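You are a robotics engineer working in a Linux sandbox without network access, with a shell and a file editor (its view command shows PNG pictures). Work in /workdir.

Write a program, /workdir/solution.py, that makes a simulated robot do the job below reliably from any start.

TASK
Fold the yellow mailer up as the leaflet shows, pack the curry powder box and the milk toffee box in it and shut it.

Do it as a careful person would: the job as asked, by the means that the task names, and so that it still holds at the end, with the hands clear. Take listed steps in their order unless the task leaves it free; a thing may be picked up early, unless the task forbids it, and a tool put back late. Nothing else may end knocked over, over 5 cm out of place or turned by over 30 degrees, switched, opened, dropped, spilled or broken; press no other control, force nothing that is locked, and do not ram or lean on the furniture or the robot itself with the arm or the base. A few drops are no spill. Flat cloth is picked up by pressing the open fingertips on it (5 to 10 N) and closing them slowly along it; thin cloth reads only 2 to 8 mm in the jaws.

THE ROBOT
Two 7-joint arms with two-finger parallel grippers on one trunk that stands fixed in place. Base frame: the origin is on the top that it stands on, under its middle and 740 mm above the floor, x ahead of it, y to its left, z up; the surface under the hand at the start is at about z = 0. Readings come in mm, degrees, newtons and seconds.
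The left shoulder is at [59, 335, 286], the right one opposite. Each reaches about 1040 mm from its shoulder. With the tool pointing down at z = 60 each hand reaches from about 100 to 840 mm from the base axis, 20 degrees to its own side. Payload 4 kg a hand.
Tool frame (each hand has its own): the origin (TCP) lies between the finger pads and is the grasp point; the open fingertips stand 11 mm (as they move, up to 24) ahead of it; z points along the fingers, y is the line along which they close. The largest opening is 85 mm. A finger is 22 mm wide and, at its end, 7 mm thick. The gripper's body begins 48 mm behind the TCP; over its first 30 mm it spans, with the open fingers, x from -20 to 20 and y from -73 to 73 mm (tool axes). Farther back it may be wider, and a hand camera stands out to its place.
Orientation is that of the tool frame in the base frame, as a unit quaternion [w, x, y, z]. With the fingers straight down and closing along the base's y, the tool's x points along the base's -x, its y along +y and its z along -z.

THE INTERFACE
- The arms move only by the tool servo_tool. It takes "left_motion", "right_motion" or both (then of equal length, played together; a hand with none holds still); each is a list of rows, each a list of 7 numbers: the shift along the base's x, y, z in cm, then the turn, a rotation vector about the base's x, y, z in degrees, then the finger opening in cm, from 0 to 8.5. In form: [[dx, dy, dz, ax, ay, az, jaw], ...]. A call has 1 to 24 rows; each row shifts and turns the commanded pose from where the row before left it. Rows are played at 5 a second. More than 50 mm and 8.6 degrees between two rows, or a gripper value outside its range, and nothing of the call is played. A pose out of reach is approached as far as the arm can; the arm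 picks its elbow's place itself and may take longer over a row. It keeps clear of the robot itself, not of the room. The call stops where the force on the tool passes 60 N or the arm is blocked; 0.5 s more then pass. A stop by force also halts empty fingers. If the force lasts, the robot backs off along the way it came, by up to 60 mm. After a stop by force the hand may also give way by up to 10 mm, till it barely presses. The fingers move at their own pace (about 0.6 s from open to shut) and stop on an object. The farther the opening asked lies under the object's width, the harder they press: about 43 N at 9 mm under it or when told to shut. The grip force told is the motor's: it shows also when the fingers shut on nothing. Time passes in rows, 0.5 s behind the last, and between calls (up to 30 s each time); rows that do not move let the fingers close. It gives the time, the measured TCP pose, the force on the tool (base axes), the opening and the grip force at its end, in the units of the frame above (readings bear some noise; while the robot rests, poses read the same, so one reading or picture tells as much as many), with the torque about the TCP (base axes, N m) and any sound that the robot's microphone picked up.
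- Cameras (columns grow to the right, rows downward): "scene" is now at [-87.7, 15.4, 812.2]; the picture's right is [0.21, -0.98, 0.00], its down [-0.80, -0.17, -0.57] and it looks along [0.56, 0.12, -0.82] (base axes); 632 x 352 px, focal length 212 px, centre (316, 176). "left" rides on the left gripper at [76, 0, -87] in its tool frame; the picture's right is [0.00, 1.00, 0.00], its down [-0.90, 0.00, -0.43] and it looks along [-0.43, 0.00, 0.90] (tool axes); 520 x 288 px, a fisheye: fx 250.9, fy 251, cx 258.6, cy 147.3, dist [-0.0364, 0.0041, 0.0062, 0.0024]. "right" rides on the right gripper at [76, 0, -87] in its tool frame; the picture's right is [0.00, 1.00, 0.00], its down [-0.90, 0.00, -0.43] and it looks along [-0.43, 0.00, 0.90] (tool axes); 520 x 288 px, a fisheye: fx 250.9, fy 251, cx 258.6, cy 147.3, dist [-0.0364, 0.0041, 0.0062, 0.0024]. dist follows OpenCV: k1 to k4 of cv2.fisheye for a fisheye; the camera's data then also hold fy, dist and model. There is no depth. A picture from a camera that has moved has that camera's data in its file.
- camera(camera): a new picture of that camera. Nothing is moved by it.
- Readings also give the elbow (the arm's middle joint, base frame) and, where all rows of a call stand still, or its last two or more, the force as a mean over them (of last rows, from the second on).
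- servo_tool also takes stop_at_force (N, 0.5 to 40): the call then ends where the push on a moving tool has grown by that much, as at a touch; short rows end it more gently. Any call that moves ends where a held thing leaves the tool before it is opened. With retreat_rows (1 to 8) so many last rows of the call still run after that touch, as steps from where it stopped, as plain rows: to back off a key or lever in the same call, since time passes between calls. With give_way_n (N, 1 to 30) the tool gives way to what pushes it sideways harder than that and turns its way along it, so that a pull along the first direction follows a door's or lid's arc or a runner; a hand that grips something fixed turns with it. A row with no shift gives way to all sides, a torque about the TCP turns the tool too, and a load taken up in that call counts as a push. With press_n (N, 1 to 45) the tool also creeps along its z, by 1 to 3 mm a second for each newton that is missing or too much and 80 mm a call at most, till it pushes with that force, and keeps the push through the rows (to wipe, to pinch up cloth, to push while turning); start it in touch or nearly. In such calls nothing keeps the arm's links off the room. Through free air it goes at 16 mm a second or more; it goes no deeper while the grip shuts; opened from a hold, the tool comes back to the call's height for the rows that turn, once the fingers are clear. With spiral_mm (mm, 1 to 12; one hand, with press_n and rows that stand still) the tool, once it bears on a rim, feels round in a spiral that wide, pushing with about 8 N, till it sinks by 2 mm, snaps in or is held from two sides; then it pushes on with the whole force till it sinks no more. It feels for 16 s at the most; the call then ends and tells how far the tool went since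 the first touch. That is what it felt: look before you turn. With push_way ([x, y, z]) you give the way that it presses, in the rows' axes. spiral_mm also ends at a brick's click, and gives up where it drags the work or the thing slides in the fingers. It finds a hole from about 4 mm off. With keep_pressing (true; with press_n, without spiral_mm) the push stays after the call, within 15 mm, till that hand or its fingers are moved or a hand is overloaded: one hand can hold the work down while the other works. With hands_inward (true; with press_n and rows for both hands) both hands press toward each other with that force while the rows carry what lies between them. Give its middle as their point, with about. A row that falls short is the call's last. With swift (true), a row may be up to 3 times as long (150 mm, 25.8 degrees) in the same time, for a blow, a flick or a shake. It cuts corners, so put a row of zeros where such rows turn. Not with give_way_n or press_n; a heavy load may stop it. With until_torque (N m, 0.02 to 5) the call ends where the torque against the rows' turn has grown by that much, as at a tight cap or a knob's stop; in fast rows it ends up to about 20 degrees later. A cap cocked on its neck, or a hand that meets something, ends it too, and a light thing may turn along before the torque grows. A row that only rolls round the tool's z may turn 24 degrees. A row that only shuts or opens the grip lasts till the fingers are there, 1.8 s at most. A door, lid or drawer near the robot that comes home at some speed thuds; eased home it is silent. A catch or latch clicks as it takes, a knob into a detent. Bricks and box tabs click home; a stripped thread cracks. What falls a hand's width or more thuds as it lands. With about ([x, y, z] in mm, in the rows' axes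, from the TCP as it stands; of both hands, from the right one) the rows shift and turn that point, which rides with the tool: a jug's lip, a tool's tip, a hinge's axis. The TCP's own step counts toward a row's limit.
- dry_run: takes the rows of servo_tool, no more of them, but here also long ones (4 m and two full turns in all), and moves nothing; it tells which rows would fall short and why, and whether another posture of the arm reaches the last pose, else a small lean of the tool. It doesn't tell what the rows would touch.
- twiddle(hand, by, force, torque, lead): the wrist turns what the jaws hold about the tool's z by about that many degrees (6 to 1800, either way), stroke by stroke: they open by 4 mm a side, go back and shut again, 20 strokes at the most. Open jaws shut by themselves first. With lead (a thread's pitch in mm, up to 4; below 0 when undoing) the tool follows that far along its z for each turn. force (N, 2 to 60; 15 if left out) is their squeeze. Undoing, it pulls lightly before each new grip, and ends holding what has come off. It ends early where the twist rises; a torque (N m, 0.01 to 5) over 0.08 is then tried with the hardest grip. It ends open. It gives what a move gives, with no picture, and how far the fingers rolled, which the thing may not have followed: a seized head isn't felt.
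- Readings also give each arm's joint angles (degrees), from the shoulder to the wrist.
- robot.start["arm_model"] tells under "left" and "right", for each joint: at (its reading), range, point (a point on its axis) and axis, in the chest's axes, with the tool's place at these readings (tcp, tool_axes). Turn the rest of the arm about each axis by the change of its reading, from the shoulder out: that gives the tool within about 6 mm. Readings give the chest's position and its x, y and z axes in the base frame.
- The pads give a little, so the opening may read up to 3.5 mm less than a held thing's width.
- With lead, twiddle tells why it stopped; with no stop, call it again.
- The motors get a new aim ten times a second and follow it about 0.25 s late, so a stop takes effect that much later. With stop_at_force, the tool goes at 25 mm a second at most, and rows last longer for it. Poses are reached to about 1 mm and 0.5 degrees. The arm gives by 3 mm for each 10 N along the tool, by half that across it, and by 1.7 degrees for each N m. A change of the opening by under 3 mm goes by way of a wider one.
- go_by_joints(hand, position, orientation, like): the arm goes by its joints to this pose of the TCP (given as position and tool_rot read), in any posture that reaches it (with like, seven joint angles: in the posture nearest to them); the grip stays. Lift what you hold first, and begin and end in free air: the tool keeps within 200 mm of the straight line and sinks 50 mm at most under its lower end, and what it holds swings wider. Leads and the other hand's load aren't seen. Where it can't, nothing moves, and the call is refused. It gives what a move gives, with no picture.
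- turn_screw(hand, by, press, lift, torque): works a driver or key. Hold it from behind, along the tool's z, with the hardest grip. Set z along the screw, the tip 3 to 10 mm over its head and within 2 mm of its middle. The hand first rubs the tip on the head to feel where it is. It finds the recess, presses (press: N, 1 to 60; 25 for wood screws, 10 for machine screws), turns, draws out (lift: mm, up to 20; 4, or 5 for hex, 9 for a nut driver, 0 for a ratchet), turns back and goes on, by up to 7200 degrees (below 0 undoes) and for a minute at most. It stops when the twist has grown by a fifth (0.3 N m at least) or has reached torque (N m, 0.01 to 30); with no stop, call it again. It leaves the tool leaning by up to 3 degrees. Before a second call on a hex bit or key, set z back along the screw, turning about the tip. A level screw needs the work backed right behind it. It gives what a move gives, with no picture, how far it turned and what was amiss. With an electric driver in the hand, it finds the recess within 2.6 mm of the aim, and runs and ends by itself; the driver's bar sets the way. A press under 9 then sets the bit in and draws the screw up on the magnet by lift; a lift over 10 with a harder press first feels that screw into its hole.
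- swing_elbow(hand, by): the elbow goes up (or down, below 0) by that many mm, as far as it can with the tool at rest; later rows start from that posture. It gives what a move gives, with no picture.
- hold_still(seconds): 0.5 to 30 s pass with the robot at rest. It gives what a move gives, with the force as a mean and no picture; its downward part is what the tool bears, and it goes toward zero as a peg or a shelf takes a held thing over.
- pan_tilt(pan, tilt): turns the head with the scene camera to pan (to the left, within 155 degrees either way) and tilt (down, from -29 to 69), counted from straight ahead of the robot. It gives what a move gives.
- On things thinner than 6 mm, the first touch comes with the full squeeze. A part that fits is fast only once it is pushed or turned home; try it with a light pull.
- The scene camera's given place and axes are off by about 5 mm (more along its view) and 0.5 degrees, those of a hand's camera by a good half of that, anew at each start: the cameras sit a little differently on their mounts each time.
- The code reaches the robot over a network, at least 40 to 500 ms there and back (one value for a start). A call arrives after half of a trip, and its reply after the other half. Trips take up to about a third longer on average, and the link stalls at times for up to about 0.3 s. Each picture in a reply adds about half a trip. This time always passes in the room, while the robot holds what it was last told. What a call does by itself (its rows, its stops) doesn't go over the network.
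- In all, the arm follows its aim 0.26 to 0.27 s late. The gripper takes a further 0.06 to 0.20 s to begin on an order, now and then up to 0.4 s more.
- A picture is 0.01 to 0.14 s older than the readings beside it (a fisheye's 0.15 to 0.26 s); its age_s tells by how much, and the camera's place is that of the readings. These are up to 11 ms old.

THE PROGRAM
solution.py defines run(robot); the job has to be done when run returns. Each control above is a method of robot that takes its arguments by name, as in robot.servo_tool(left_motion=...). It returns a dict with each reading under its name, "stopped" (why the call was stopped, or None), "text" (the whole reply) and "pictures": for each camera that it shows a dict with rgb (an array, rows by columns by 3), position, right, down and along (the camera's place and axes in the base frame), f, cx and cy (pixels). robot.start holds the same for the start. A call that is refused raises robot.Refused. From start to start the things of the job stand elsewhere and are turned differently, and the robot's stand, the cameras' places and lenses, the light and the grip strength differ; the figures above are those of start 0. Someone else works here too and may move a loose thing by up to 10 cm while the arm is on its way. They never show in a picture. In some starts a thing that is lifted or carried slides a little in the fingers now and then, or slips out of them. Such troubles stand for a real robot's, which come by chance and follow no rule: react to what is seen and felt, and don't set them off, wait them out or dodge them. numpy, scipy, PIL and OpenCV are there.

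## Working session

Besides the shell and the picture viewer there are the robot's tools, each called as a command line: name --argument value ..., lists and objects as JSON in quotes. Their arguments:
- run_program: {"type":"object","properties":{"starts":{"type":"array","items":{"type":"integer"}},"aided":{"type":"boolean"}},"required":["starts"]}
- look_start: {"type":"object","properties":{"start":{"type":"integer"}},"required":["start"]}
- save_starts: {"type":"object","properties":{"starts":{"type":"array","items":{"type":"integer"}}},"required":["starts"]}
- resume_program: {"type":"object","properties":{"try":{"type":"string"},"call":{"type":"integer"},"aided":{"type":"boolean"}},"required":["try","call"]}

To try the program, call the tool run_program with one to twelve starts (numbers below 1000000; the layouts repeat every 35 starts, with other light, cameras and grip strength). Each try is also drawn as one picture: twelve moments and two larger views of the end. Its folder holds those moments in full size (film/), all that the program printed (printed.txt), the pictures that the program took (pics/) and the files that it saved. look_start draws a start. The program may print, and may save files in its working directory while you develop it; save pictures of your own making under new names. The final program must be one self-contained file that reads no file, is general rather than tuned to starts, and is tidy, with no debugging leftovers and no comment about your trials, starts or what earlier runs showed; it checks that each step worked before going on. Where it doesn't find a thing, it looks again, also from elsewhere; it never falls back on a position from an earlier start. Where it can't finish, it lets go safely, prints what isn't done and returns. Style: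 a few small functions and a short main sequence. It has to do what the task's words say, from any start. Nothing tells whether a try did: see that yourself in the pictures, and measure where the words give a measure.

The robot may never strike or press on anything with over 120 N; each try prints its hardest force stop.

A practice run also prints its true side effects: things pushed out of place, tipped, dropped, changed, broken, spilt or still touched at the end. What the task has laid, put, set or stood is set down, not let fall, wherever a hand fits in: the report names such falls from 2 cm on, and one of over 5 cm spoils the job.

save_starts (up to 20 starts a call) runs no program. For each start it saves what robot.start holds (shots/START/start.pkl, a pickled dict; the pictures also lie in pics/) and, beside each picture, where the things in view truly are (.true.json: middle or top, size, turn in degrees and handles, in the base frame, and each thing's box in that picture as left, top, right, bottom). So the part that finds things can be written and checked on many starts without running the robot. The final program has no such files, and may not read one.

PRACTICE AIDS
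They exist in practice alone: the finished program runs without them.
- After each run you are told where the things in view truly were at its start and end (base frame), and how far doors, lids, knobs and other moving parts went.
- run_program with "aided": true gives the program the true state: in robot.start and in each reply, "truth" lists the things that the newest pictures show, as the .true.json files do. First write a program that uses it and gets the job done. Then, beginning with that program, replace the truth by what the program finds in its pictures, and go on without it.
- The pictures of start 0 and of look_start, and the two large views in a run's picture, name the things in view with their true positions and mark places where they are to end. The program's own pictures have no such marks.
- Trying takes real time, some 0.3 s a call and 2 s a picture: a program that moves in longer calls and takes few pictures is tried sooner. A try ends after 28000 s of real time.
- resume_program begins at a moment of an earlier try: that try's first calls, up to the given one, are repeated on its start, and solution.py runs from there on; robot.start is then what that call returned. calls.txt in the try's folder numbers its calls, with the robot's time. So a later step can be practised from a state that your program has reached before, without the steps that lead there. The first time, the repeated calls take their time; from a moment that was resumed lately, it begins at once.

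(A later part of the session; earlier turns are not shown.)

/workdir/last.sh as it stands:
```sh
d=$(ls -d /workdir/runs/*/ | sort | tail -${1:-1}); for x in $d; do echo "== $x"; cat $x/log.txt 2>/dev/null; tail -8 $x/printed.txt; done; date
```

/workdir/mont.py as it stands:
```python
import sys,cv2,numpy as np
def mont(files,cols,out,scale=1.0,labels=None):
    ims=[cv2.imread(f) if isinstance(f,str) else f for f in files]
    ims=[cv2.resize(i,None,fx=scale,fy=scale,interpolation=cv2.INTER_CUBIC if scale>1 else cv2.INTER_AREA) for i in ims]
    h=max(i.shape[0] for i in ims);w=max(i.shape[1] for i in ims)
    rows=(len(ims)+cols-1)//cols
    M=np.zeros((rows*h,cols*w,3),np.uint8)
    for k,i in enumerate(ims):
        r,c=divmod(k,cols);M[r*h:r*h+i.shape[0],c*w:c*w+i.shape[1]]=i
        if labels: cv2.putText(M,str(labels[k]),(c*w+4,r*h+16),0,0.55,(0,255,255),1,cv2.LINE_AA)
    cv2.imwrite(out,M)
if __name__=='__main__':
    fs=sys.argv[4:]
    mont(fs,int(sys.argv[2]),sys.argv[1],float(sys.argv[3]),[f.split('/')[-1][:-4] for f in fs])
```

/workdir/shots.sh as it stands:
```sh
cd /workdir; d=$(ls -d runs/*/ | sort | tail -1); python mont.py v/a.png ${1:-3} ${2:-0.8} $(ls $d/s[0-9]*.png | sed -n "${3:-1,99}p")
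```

resume_program --try "048_start12" --call 166 --aided true

```text
start 12: the program ran to its end; ended at 458 s after 80 calls; force stops 0; side effects: parcel right front ear is still touched; parcel right back ear is still touched; parcel left inner is still touched; picture: runs/061_start12/film.png
truly, at the start (base frame, mm): yellow mailer middle [466.0, 427.0, 2.0], turned -174.0 degrees; curry powder box middle [843.0, 416.0, 9.0], turned 21.0 degrees; yellow mailer inside top [466.0, 423.0, 3.0], turned -174.0 degrees; milk toffee box middle [213.0, 219.0, 9.0], turned -95.0 degrees; leaflet middle [530.0, 46.0, 133.0], turned 180.0 degrees; yellow mailer front wall middle [457.0, 509.0, 2.0], turned to 0.0 degrees (shut 90.0, open 0.0); yellow mailer right front ear middle [350.0, 496.0, 2.0], turned to -0.0 degrees (shut 90.0, open 0.0); yellow mailer right outer wall middle [348.0, 414.0, 2.0], turned to -0.0 degrees (shut 90.0, open 0.0); yellow mailer right wall top middle [314.0, 411.0, 2.0], turned to -0.0 degrees (shut 90.0, open 0.0); yellow mailer back wall middle [475.0, 346.0, 2.0], turned to -0.0 degrees (shut 90.0, open 0.0); yellow mailer right back ear middle [368.0, 336.0, 2.0], turned to 0.0 degrees (shut 90.0, open 0.0); yellow mailer right inner wall middle [281.0, 407.0, 2.0], turned to -0.0 degrees (shut 90.0, open 0.0); yellow mailer left front ear middle [564.0, 519.0, 2.0], turned to -0.0 degrees (shut 90.0, open 0.0); yellow mailer left outer wall middle [584.0, 440.0, 2.0], turned to -0.0 degrees (shut 90.0, open 0.0); yellow mailer left back ear middle [581.0, 359.0, 2.0], turned to 0.0 degrees (shut 90.0, open 0.0); yellow mailer left wall top middle [618.0, 444.0, 2.0], turned to -0.0 degrees (shut 90.0, open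 0.0)
truly, at the end (base frame, mm): yellow mailer middle [407.0, 379.0, 2.0], turned -107.0 degrees; curry powder box middle [843.0, 416.0, 9.0], turned 21.0 degrees; yellow mailer inside top [411.0, 378.0, 3.0], turned -107.0 degrees; milk toffee box middle [201.0, -59.0, 9.0], turned -95.0 degrees; yellow mailer right front ear middle [356.0, 306.0, 30.0], turned to 90.5 degrees (shut 90.0, open 0.0); yellow mailer right back ear middle [415.0, 288.0, 33.0], turned to 90.1 degrees (shut 90.0, open 0.0); yellow mailer right outer wall middle [373.0, 265.0, 2.0], turned to 0.8 degrees (shut 90.0, open 0.0); yellow mailer left inner wall middle [435.0, 470.0, 65.0], turned to 74.5 degrees (shut 90.0, open 0.0); yellow mailer left wall top middle [443.0, 498.0, 55.0], turned to 37.0 degrees (shut 90.0, open 0.0); yellow mailer left front ear middle [405.0, 470.0, 30.0], turned to 87.1 degrees (shut 90.0, open 0.0); yellow mailer right wall top middle [363.0, 232.0, 3.0], turned to 0.6 degrees (shut 90.0, open 0.0); yellow mailer left outer wall middle [438.0, 481.0, 26.0], turned to 54.1 degrees (shut 90.0, open 0.0); yellow mailer left lid wing middle [489.0, 458.0, 112.0], turned to 0.2 degrees (shut 90.0, open 0.0); yellow mailer left back ear middle [465.0, 454.0, 33.0], turned to 81.0 degrees (shut 90.0, open 0.0); yellow mailer front wall middle [358.0, 394.0, 32.0], turned to 90.8 degrees (shut 90.0, open 0.0); yellow mailer back wall middle [461.0, 363.0, 32.0], turned to 82.2 degrees (shut 90.0, open 0.0)
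truly, parts that move: yellow mailer front wall turns from 90 (shut) to 0 (open) degrees: 0 at the start, 0 to 92.7 on the way, 90.8 at the end; yellow mailer right front ear turns from 90 (shut) to 0 (open) degrees: -0 at the start, -0 to 91.7 on the way, 90.5 at the end; yellow mailer right outer wall turns from 90 (shut) to 0 (open) degrees: -0 at the start, -0 to 0.9 on the way, 0.8 at the end; yellow mailer right wall top turns from 90 (shut) to 0 (open) degrees: -0 at the start, -0 to 0.7 on the way, 0.6 at the end; yellow mailer back wall turns from 90 (shut) to 0 (open) degrees: -0 at the start, -0 to 83.4 on the way, 82.2 at the end; yellow mailer right back ear turns from 90 (shut) to 0 (open) degrees: 0 at the start, 0 to 91.9 on the way, 90.1 at the end; yellow mailer right inner wall turns from 90 (shut) to 0 (open) degrees: -0 at the start, -0 to -0 on the way, -0 at the end; yellow mailer left front ear turns from 90 (shut) to 0 (open) degrees: -0 at the start, -0 to 90.4 on the way, 87.1 at the end
```

```bash
cd /workdir && ./last.sh | cut -c1-150 | grep -v " up L\[-2\|^st"| sed -n '/RAISED/,$p'| head -60; ./shots.sh 3 0.8 2>/dev/null
```

```text
48 RAISED L[-107 -5 125] f[0 1 0] j30.0 | li=20 lt=1 lfe=80 lbe=79 lo=42 | m[-3.2 0. 2. ] yaw-108
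52 land R[90 1 63] f[0 0 1] j85.0 |
53 draw R[90 0 55] f[1 0 4] j28.8 | F=80 Lid=9 B=78
54 up R[89 0 82] f[0 0 1] j34.7 | Lid=12 lo=39
57 astride R[91 2 19] f[0 1 1] j36.0 | F=75 B=68
58 pinch R[84 2 19] f[0 0 4] j3.2 | rfe=88 rbe=88 | m[-2.5 1.3 2. ] yaw-108
59 down R[82 3 15] f[0 0 7] j3.2 | rfe=91 rbe=91 F=78 B=71 | m[-2.5 1.3 2. ] yaw-108
60 down R[81 4 5] f[0 1 6] j3.2 | F=90 B=81 lfe=85 | m[-2.5 1.3 2. ] yaw-108
61 down R[81 4 4] f[1 1 7] j3.2 | F=93 B=83 lfe=88 | m[-2.5 1.3 2. ] yaw-108
63 braced R[81 4 4] f[1 1 8] j3.2 | | m[-2.5 1.3 2. ] yaw-108
66 over L[-79 -2 71] f[0 1 2] j55.0 | lt=14 li=56 lo=90 lfe=90 lbe=90
67 over L[-76 -2 46] f[0 0 1] j38.7 | lt=12 li=110 lo=88
68 over L[-78 -3 35] f[3 0 2] j29.3 | lt=10 li=137 lo=90
69 over L[-83 -4 30] f[5 -2 7] j17.2 | lt=35 li=130 | m[-1.6 -1.6 2. ] yaw-108
70 tilt L[-85 24 27] f[1 -4 4] j15.9 | li=125 lt=46 rfe=88 rbe=90 | m[-2.8 8.6 2. ] yaw-114
71 shut L[-86 25 26] f[-2 -3 3] j13.8 | li=124 lt=52 | m[-2.8 8.6 2. ] yaw-114
72 palm L[-85 26 22] f[-1 -1 0] j11.9 | li=121 lt=57 | m[-1.8 8.9 3. ] yaw-113 tilt1
73 press L[-86 29 16] f[-3 -2 12] j11.9 | lt=60 | m[-0.9 9.2 2. ] yaw-114
74 press L[-86 29 13] f[0 -1 25] j12.4 | li=118 lt=61 | m[-1.8 8.9 2. ] yaw-113
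75 press L[-86 29 12] f[2 -5 39] j12.7 | li=114 lt=66 | m[-1.8 8.9 2. ] yaw-113
77 ease L[-86 28 12] f[1 -2 28] j12.4 | | m[-1.8 8.9 2. ] yaw-113
78 open L[-86 28 13] f[-4 0 10] j24.2 | li=107 | m[-0.6 8.2 2. ] yaw-113
79 SIDE L[-83 -14 80] f[-1 0 0] j24.2 | rfe=90 li=74 lt=37 lfe=87 lo=54 lbe=81 F=91 | m[-1.3 -2.5 2. ] yaw-107
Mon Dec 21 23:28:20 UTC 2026
```

```bash
cd /workdir && ls && wc -l lib2.py drag.py steps.py && cat mk.sh last.sh shots.sh && cat run2.txt && cat lib2.py
```

```text
drag.py
geo.py
last.sh
lib0.py
lib1.py
lib2.py
mk.sh
mont.py
off.py
pics
run.txt
run2.txt
runs
shots
shots.sh
solution.py
start0
steps.py
v
vis.py
  234 lib2.py
   28 drag.py
  320 steps.py
  582 total
cd /workdir; cat lib2.py drag.py steps.py > solution.py; cat >> solution.py
d=$(ls -d /workdir/runs/*/ | sort | tail -${1:-1}); for x in $d; do echo "== $x"; cat $x/log.txt 2>/dev/null; tail -8 $x/printed.txt; done; date
cd /workdir; d=$(ls -d runs/*/ | sort | tail -1); python mont.py v/a.png ${1:-3} ${2:-0.8} $(ls $d/s[0-9]*.png | sed -n "${3:-1,99}p")
def run(robot):
    b=B(robot); b.jaw={'left':0,'right':0}; b.snap('scene'); b.frame(); b.log('START')
    b.by('right',Z*5); b.by('right',Z*90); b.by('left',Z*30); slide(b,'left',[A(415,365,-108)],-20)
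    raise_side(b,'left',-1); b.by('right',Z*5); b.by('right',Z*90); draw(b,'right',1,round(split(b.mcmd('right')[1])[0]/180)*180); brace(b,'right',1); roll(b,'left',-1)
import numpy as np, cv2, pickle, time
from scipy.spatial.transform import Rotation as Rot
np.set_printoptions(precision=1,suppress=True,linewidth=200)
def quat2R(q): return Rot.from_quat([q[1],q[2],q[3],q[0]]).as_matrix()
def rv(v): return Rot.from_rotvec(np.radians(np.array(v,float))).as_matrix()
def Rx(a): return rv([a,0,0])
def Ry(a): return rv([0,a,0])
def Rz(a): return rv([0,0,a])
def A(*v): return np.array(v,float)
def unit(v): return v/np.linalg.norm(v)
def wrap(a): return (a+180)%360-180
def azim(v): return np.degrees(np.arctan2(v[1],v[0]))
def cs(a): return np.cos(np.radians(a)),np.sin(np.radians(a))
X,Y,Z=np.eye(3)
SHO={'left':A(60,335,286),'right':A(60,-335,286)}
SH={'front wall':'F','back wall':'B','lid':'Lid','tuck flap':'Tk','left front ear':'lfe','left back ear':'lbe','right front ear':'rfe','right back ear':'rbe','left outer wall':'lo','left wall top':'lt','left inner wall':'li','right outer wall':'ro','right wall top':'rt','right inner wall':'ri','left lid wing':'lw','right lid wing':'rw'}
_log=open('log.txt','w')
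def print(*a): _log.write(' '.join(' '.join(map(str,a)).split()).replace('[ ','[')+'\n'); _log.flush()
def tipd(j): return float(np.interp(j,[0,20,40,55,70,85],[23.9,23.9,22.5,19.9,16.2,10.8]))
def lean(v):
    "tilt that moves the wrist toward v by |v| degrees"
    return rv([-v[1],v[0],0])
def tool(cam,v=(0,0)):
    "fingers down, camera toward azimuth cam, wrist leaning toward v"
    return lean(v)@Rz(cam)@np.diag([1.,-1,-1])
def split(R):
    u=-R[:,2]; t=np.degrees(np.arccos(np.clip(u[2],-1,1))); v=u[:2]/max(np.hypot(*u[:2]),1e-9)*t
    return azim((lean(v).T@R)[:,0]),v
class B:
    def __init__(s,robot):
        s.r=robot; s.last=robot.start; s.jaw={h:min(85,robot.start[h+'_opening']) for h in('left','right')}
        s.cmd={h:s.pose(h) for h in s.jaw}; s.T={}; s.shown={}; s.c=A(0,0,0); s.M=np.eye(3); s.note(robot.start); s.n=0; s.bad=0; s.room=np.array([(x,46+sg*97*(1-z/265)-sg*10,z-10,10) for x in range(330,740,40) for z in range(65,266,40) for sg in(-1,1)],float)
    def note(s,r):
        s.seen={t['name']:t for t in r.get('truth',[])}; s.T.update(s.seen)
    def frame(s):
        if 'yellow mailer' not in s.seen: s.snap('scene')
        m=s.T['yellow mailer']; s.c=A(*m['centre'][:2],0); s.M=Rz(m['yaw'])
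    def pose(s,h): return np.array(s.last[h+'_position'],float),quat2R(s.last[h+'_tool_rot'])
    def mpose(s,h):
        p,R=s.pose(h); return s.M.T@(p-s.c),s.M.T@R
    def mcmd(s,h):
        p,R=s.cmd[h]; return s.M.T@(p-s.c),s.M.T@R
    def fit(s,h,p,R,lo=262,hi=712):
        "least extra lean that brings the wrist into reach"
        sh=s.M.T@(SHO[h]-s.c); p=np.array(p,float)
        for i in range(80):
            d=p-310*R[:,2]-sh; r=np.linalg.norm(d)
            if lo<=r<=hi: break
            ax=unit(np.cross(-R[:,2],d)); R=rv(ax*(0.5 if r<lo else -0.5))@R
        return R
    def play(s,paths,step=45,astep=8,keep=False,**kw):
        "paths: hand -> list of (p,R,jaw) in the mailer frame"
        n=max(len(v) for v in paths.values()); rows={h:[] for h in paths}
        for h in paths:
            if np.linalg.norm(s.last[h+'_ft_force'])<2.5: s.cmd[h]=s.pose(h)
        cur={h:s.cmd[h] for h in paths}
        for i in range(n):
            seg={};m=1
            for h,v in paths.items():
                p,R,j=v[min(i,len(v)-1)]; p=s.c+s.M@np.array(p,float); R=s.M@R
                d=p-cur[h][0]; w=np.degrees(Rot.from_matrix(R@cur[h][1].T).as_rotvec())
                if j is not None: s.jaw[h]=j
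                seg[h]=(d,w,s.jaw[h]); cur[h]=(p,R)
                m=int(max(m,np.ceil(np.linalg.norm(d)/step),np.ceil(np.linalg.norm(w)/astep)))
            for h,(d,w,j) in seg.items(): rows[h]+=[[*map(float,d/m/10),*map(float,w/m),float(j/10)]]*m
        N=len(next(iter(rows.values())))
        if 'push_way' in kw: kw['push_way']=list(map(float,s.M@np.array(kw['push_way'],float)))
        for i in range(0,N,24):
            s.last=s.r.servo_tool(**{h+'_motion':v[i:i+24] for h,v in rows.items()},**kw); s.note(s.last); s.n+=1
            odd=[l for l in s.last['text'].split('\n') if not l.startswith(('time:','left_','right_','chest','head pan','left joints','right joints'))]
            for l in odd:
                if 'as much as was asked' not in l and not l.startswith(('stops so far','hardest')) and l.strip() and 'touch' not in l[:40]: print('   >>',l[:170])
                if any(k in l for k in ('out of reach','leant on','blocked')): s.bad+=1
            if 'click' in s.last['text']: print('CLICK')
            if s.bad>2: raise SystemExit
            if s.last['stopped'] and 'limit' in s.last['stopped']: s.log('HARD',*paths); s.bad+=1.5
            if s.last['stopped']: print('   STOP',s.last['stopped'][:100]) if 'stop_at_force' not in kw else 0; break
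        for h in paths: s.cmd[h]=s.pose(h) if (s.last['stopped'] or kw or np.linalg.norm(s.pose(h)[0]-cur[h][0])>14) else cur[h]
        return s.last
    def move(s,h,p,R=None,jaw=None,**kw):
        return s.play({h:[(p,s.mcmd(h)[1] if R is None else R,jaw)]},**kw)
    def by(s,h,d,jaw=None,**kw):
        return s.move(h,s.mcmd(h)[0]+A(*d),None,jaw,**kw)
    def route(s,h,p,R,jaw,z):
        p0,R0=s.mcmd(h); p=np.array(p,float); sh=s.M.T@(SHO[h]-s.c)
        a=A(*p0[:2],max(z,p0[2])); e=A(*p[:2],max(z,p[2]))
        (c0,v0),(c1,v1)=split(R0),split(R)
        out=lambda q,v: azim(q-310*tool(0,v)[:,2]-sh)
        q7=s.last[h+'_joint angles'][6]*(1 if h=='left' else -1)
        r0,r1=wrap(c0-out(a,v0)+q7)-q7,wrap(c1-out(e,v1))
        n=int(max(np.linalg.norm(e-a)/40,abs(r1-r0)/7,np.linalg.norm(v1-v0)/7))+1
        L=[(a,s.fit(h,a,R0),None)]
        for t in np.arange(1,n+1)/n:
            q=a+t*(e-a); v=v0+t*(v1-v0)
            L.append((q,s.fit(h,q,tool(out(q,v)+r0+t*(r1-r0),v)),jaw))
        return L+[(p,R,jaw)]
    def travel(s,h,p,R,jaw=None,z=150):
        L=s.route(h,p,R,jaw,z)
        s.play({h:L})
        if s.last['stopped'] and 'held thing' in s.last['stopped']: s.play({h:s.route(h,p,R,jaw,z)})
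    def elbow(s,h):
        p,R=s.pose(h); d=p-310*R[:,2]-SHO[h]; r=np.linalg.norm(d); u=d/r; a=(421**2-314**2+r*r)/(2*r)
        low=286+u[2]*a+np.sqrt(max(0,421**2-a*a)*(1-u[2]**2))-s.last[h+'_elbow'][2]
        if low>12:
            s.last=s.r.swing_elbow(hand=h,by=float(low)); s.n+=1; print('   elbow',h,round(low),s.last[h+'_elbow'],np.array(s.last[h+'_joint angles']))
    def wait(s,t): s.last=s.r.hold_still(seconds=t); s.note(s.last); s.n+=1
    def snap(s,c,name=None):
        r=s.r.camera(camera=c); s.note(r); s.n+=1
        if name: pickle.dump(r,open(name+'.pkl','wb'))
        return r
    def shot(s,*cams):
        for c in cams or ('left','right'): cv2.imwrite(f's{s.n:03d}{c[0]}.png',s.snap(c)['pictures'][c]['rgb'][...,::-1])
    def log(s,tag,*hands):
        o=f"{s.n} {tag}"
        for h in hands:
            o+=f" {h[0].upper()}{(s.mpose(h)[0]+tipd(s.jaw[h])*s.mpose(h)[1][:,2]).round().astype(int)} f{(s.M.T@np.array(s.last[h+'_ft_force'])).round().astype(int)}"+(f" j{s.last[h+'_opening']:.1f}" if s.last[h+'_opening']>0.5 else '')
        o+=' |'
        for n,t in s.seen.items():
            if 'now' in t and n.startswith('yellow') and abs(t['now']-s.shown.get(n,0))>1.5: s.shown[n]=t['now']; o+=f" {SH[n[14:]]}={t['now']:.0f}"
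        m=s.seen.get('yellow mailer')
        if m and (np.abs(A(*m['centre'])-s.c-2*Z).max()>1.9 or m['tilt']): o+=f" | m{s.M.T@(A(*m['centre'])-s.c)} yaw{m['yaw']:.0f}"+(f" tilt{m['tilt']}" if m['tilt'] else '')
        print(o)


OTHER={'left':'right','right':'left'}
def balls(j):
    L=[(0,0,-60,25),(0,0,-100,40),(0,0,-150,40),(0,0,-200,42),(0,0,-255,45),(0,0,-310,52),(74,0,-88,28)]
    for s in(-1,1): L+=[(0,s*(j/2+6),-28,17),(0,s*(j/4+28),-46,18),(0,s*(47+j/10),-66,19),(58,s*22,-178,28)]
    return np.array(L,float)
def body(sh,p,R,j):
    "spheres of hand and arm, and how far the pose is from being reachable; p (...,3), R (...,3,3)"
    Bl=balls(j); hand=p[...,None,:]+np.einsum('...ij,kj->...ki',R,Bl[:,:3])
    w=p-310*R[...,2]; d=w-sh; r=np.linalg.norm(d,axis=-1,keepdims=True); u=d/r
    up=Z-u*u[...,2:]; up/=np.linalg.norm(up,axis=-1,keepdims=True)
    rc=np.clip(r,200,733); a=(421**2-314**2+rc**2)/(2*rc); el=sh+u*a+up*np.sqrt(421**2-a*a)
    arm=np.stack([w+t*(el-w) for t in(.25,.5,.75,1)]+[el+t*(sh-el) for t in(.2,.4,.6,.8)],-2)
    j6=np.degrees(np.arccos(np.clip(((w-el)*R[...,2]).sum(-1)/314,-1,1)))
    roll=wrap(np.degrees(np.arctan2(R[...,1,0],R[...,0,0])-np.arctan2(d[...,1],d[...,0])))
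    r=r[...,0]; bad=np.maximum(0,np.maximum(265-r,r-708))+2*np.maximum(0,j6-108)+np.maximum(0,abs(roll)-150)
    return np.concatenate([hand,arm],-2),np.r_[Bl[:,3],[48]*8],bad
MAST=np.array([(0,0,30,55),(10,0,110,62)]+[(-45,0,z,62) for z in range(190,800,70)],float)
def gap(C,r,P):
    "least clearance between spheres C (...,n,3), r and spheres P (m,4)"
    d2=(C*C).sum(-1)[...,None]+(P[:,:3]**2).sum(-1)-2*C@P[:,:3].T
    return (np.sqrt(np.maximum(d2,0))-r[:,None]-P[:,3]).min((-1,-2))
def other_balls(b,h):
    o=OTHER[h]; C,r,_=body(b.M.T@(SHO[o]-b.c),*b.mpose(o),b.jaw[o]); return np.c_[C,r]
LEANS=np.array([(x,y) for x in range(-40,41,5) for y in range(-40,41,5) if np.hypot(x,y)<=41],float)
class Stroke:
    def __init__(s,tips,v0=(0,0),cams=range(0,360,45),jaw=0,stiff=(1,1),avoid=None,tag='',dc=0):
        s.tips=np.array(tips,float).reshape(-1,3); s.v0=np.broadcast_to(np.array(v0,float),(len(s.tips),2))
        s.cams=np.array(list(cams),float); s.jaw=jaw; s.stiff=A(*stiff); s.avoid=avoid; s.tag=tag; s.dc=np.broadcast_to(np.array(dc,float),len(s.tips))
    def pose(s,T,i=0,jaw=None): return at(T,s.cam+s.dc[i],s.v+s.v0[i],s.jaw if jaw is None else jaw)
    def poses(s): return [s.pose(T,i) for i,T in enumerate(s.tips)]
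def stance(b,h,k,others):
    keep=np.unique(np.linspace(0,len(k.tips)-1,5).round().astype(int)); tips,v0=k.tips[keep],k.v0[keep]
    LE=LEANS[((LEANS*k.stiff)**2).sum(-1)<45**2]; V=LE[:,None]+v0
    Ln=Rot.from_rotvec(np.radians(np.stack([-V[...,1],V[...,0],0*V[...,0]],-1).reshape(-1,3))).as_matrix().reshape(*V.shape[:2],3,3)
    R=Ln[None]@np.array([[tool(c+d) for d in k.dc[keep]] for c in k.cams])[:,None]
    p=tips-tipd(k.jaw)*R[...,2]; sh=b.M.T@(SHO[h]-b.c)
    C,r,bad=body(sh,p,R,k.jaw); n=len(balls(0))
    loc=lambda P: np.c_[(P[:,:3]-b.c)@b.M,P[:,3]]; col=np.array([(*sh[:2],z,50) for z in (40,120,200,286)])
    g={'other':gap(C,r,others),'room':gap(C,r,loc(np.r_[MAST,b.room])),'own':gap(C[...,:n,:],r[:n],col),'table':(C[...,2]-r).min(-1)+15}
    if k.avoid is not None: g['card']=gap(C[...,:n,:],r[:n],k.avoid)+25
    cost=(bad**2+sum(np.maximum(0,32-x)**2 for x in g.values())).max(-1)+0.25*((LE*k.stiff)**2).sum(-1)
    i,j=np.unravel_index(cost.argmin(),cost.shape); k.cam,k.v,k.cost=k.cams[i],LE[j],cost[i,j]
    k.balls=np.concatenate([np.c_[c,r] for c in C[i,j]])
    k.txt=f'   st {k.tag} {h[0]} cam {k.cam:.0f} lean {k.v} bad {bad[i,j].max():.0f} '+' '.join(f'{a}={int(x[i,j].min())}' for a,x in g.items() if x[i,j].min()<40)
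    k.worst=min(min(x[i,j].min() for a,x in g.items() if a!='card'),12-bad[i,j].max())
def arrange(b,w,hold,strokes,quiet=False):
    o=OTHER[w]; so=b.M.T@(SHO[o]-b.c); t=hold.tips[0]; d=unit(so-t)*[1,1,0]
    oth=np.array([(*(t+(d*0.35+Z)*z),40) for z in range(90,330,60)]+[(*so,60)])
    for k in strokes: stance(b,w,k,oth)
    stance(b,o,hold,np.concatenate([k.balls for k in strokes]))
    for k in strokes: stance(b,w,k,hold.balls)
    if not quiet:
        for k in [hold]+strokes: print(k.txt)
        if min(k.worst for k in [hold]+strokes)<-11: print('NO ROOM'); raise SystemExit
    return max(k.cost for k in [hold]+strokes)
def at(T,cam,v=(0,0),jaw=0):
    R=tool(cam,v); return np.array(T,float)-tipd(jaw)*R[:,2],R,jaw
def tip(b,h,T,cam,v=(0,0),jaw=0):
    T=np.array(T,float); R=tool(cam,v); R=b.fit(h,T-tipd(jaw)*R[:,2],R)
    return T-tipd(jaw)*R[:,2],R,jaw
def touch(b,h,depth=35):
    return b.by(h,[0,0,-depth],stop_at_force=3,step=5)['stopped']
def force(b,h): return b.M.T@np.array(b.last[h+'_ft_force'])
def hold(b,h,k,n=32,z=150):
    b.travel(h,*k.pose(k.tips[0]+Z*14),z=z); touch(b,h)
    for f in (0.5,1): b.play({h:[(*b.mcmd(h),None)]*5},press_n=n*f,push_way=-Z,keep_pressing=True)
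    b.log('hold',h)
def begin(b,w,H,strokes,n=32,z=150):
    "plan, put the worker over its start and the holder down"
    o=OTHER[w]; b.frame(); arrange(b,w,H,strokes); home(b,o,z); k=strokes[0]
    p,R,j=k.pose(k.tips[0]); p=A(*p[:2],max(p[2],90)); b.travel(w,p,b.fit(w,p,R),j,z=z); hold(b,o,H,n,z); b.frame()
def home(b,h,z=150):
    p,R=b.mcmd(h); sh=b.M.T@(SHO[h]-b.c); d=(sh-p)*[1,1,0]; r=np.linalg.norm(d)
    q=A(*p[:2],max(z,p[2])); e=q+d/r*np.clip(r-330,0,220)
    b.play({h:[(q,b.fit(h,q,R),None),(e,b.fit(h,e,R),None)]})
def half(R,n): return 11*abs(R[:,0]@n)+7*abs(R[:,1]@n)
def prier(edge,n,cams=range(0,360,90),avoid=None,up=45):
    edge=A(*edge,0); k=Stroke([edge+n*18,edge-n*8+Z*up],cams=cams,stiff=(100,100),avoid=avoid,tag='pry'); k.edge,k.n=edge,n; return k
def pry(b,h,k,N=12,r=None,hmax=70):
    n=k.n; p,R,_=k.pose(k.edge); p=p+n*(half(R,n)+7)
    b.travel(h,p+Z*8,R,0,z=0); t=touch(b,h,11); b.by(h,Z*np.clip((force(b,h)[2]-4)/4,-1.2,2)) if t or force(b,h)[2]>2 else b.move(h,p+Z*0.8); b.log('touch',h)
    z0=b.mpose(h)[0][2]
    b.by(h,-n*4,step=3)
    for i in range(8):
        f=force(b,h)@n-0.4*force(b,h)[2]
        if f>N*.8: break
        b.by(h,-n*np.clip((N-f)/2.4,0.7,3.5))
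    b.log('edge',h); a=0
    for i in range(24):
        c,s=cs(a); u=n*c+Z*s; f=force(b,h); up=b.mpose(h)[0][2]-z0
        if up>hmax: break
        if up<30 and f@u<1 and i>1: b.log('LOST',h); raise SystemExit
        b.by(h,(Z*c-n*s)*6-u*np.clip((N-f@u)/3,-2,3)*(i>0)); f=force(b,h)
        a=np.degrees(np.arctan2(f[2],f@n))+8 if up>2 else 6
        if r: a=np.degrees(np.arcsin((b.mpose(h)[0][2]-z0+3)/r))
    b.log('pry',h); b.by(h,n*25+Z*8); b.log('rel',h)
def sweep(b,h,k,step=10,each=1,z=0):
    L=k.poses(); b.travel(h,*L[0],z=z)
    for i in range(1,len(L),each): b.play({h:L[i:i+each]},step=step); b.log(k.tag,h)
def lift(b,h,z):
    p,R=b.mcmd(h); p=A(*p[:2],max(z,p[2])); b.move(h,p,b.fit(h,p,R))
def lid_balls(bk=83,l=0,t=0):
    P=[]
    d=lambda a:A(0,cs(a)[0],cs(a)[1]); o=A(0,51.5,0)+61*d(bk)
    for u in (0,25,50,75,100):
        w={0:77,25:115,50:130,75:130,100:77}[u]
        P+=[o+u*d(bk+l)+X*x for x in np.linspace(-w,w,9)]
    for u in (27,54): P+=[o+100*d(bk+l)+u*d(bk+l+t)+X*x for x in np.linspace(-70,70,6)]
    return np.c_[P,[2]*len(P)]
def wall_balls(sg,a=83,w=133): return np.array([(x,sg*(51.5+r*cs(a)[0]),r*cs(a)[1],2) for x in np.linspace(-w,w,14) for r in (35,60)])
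```

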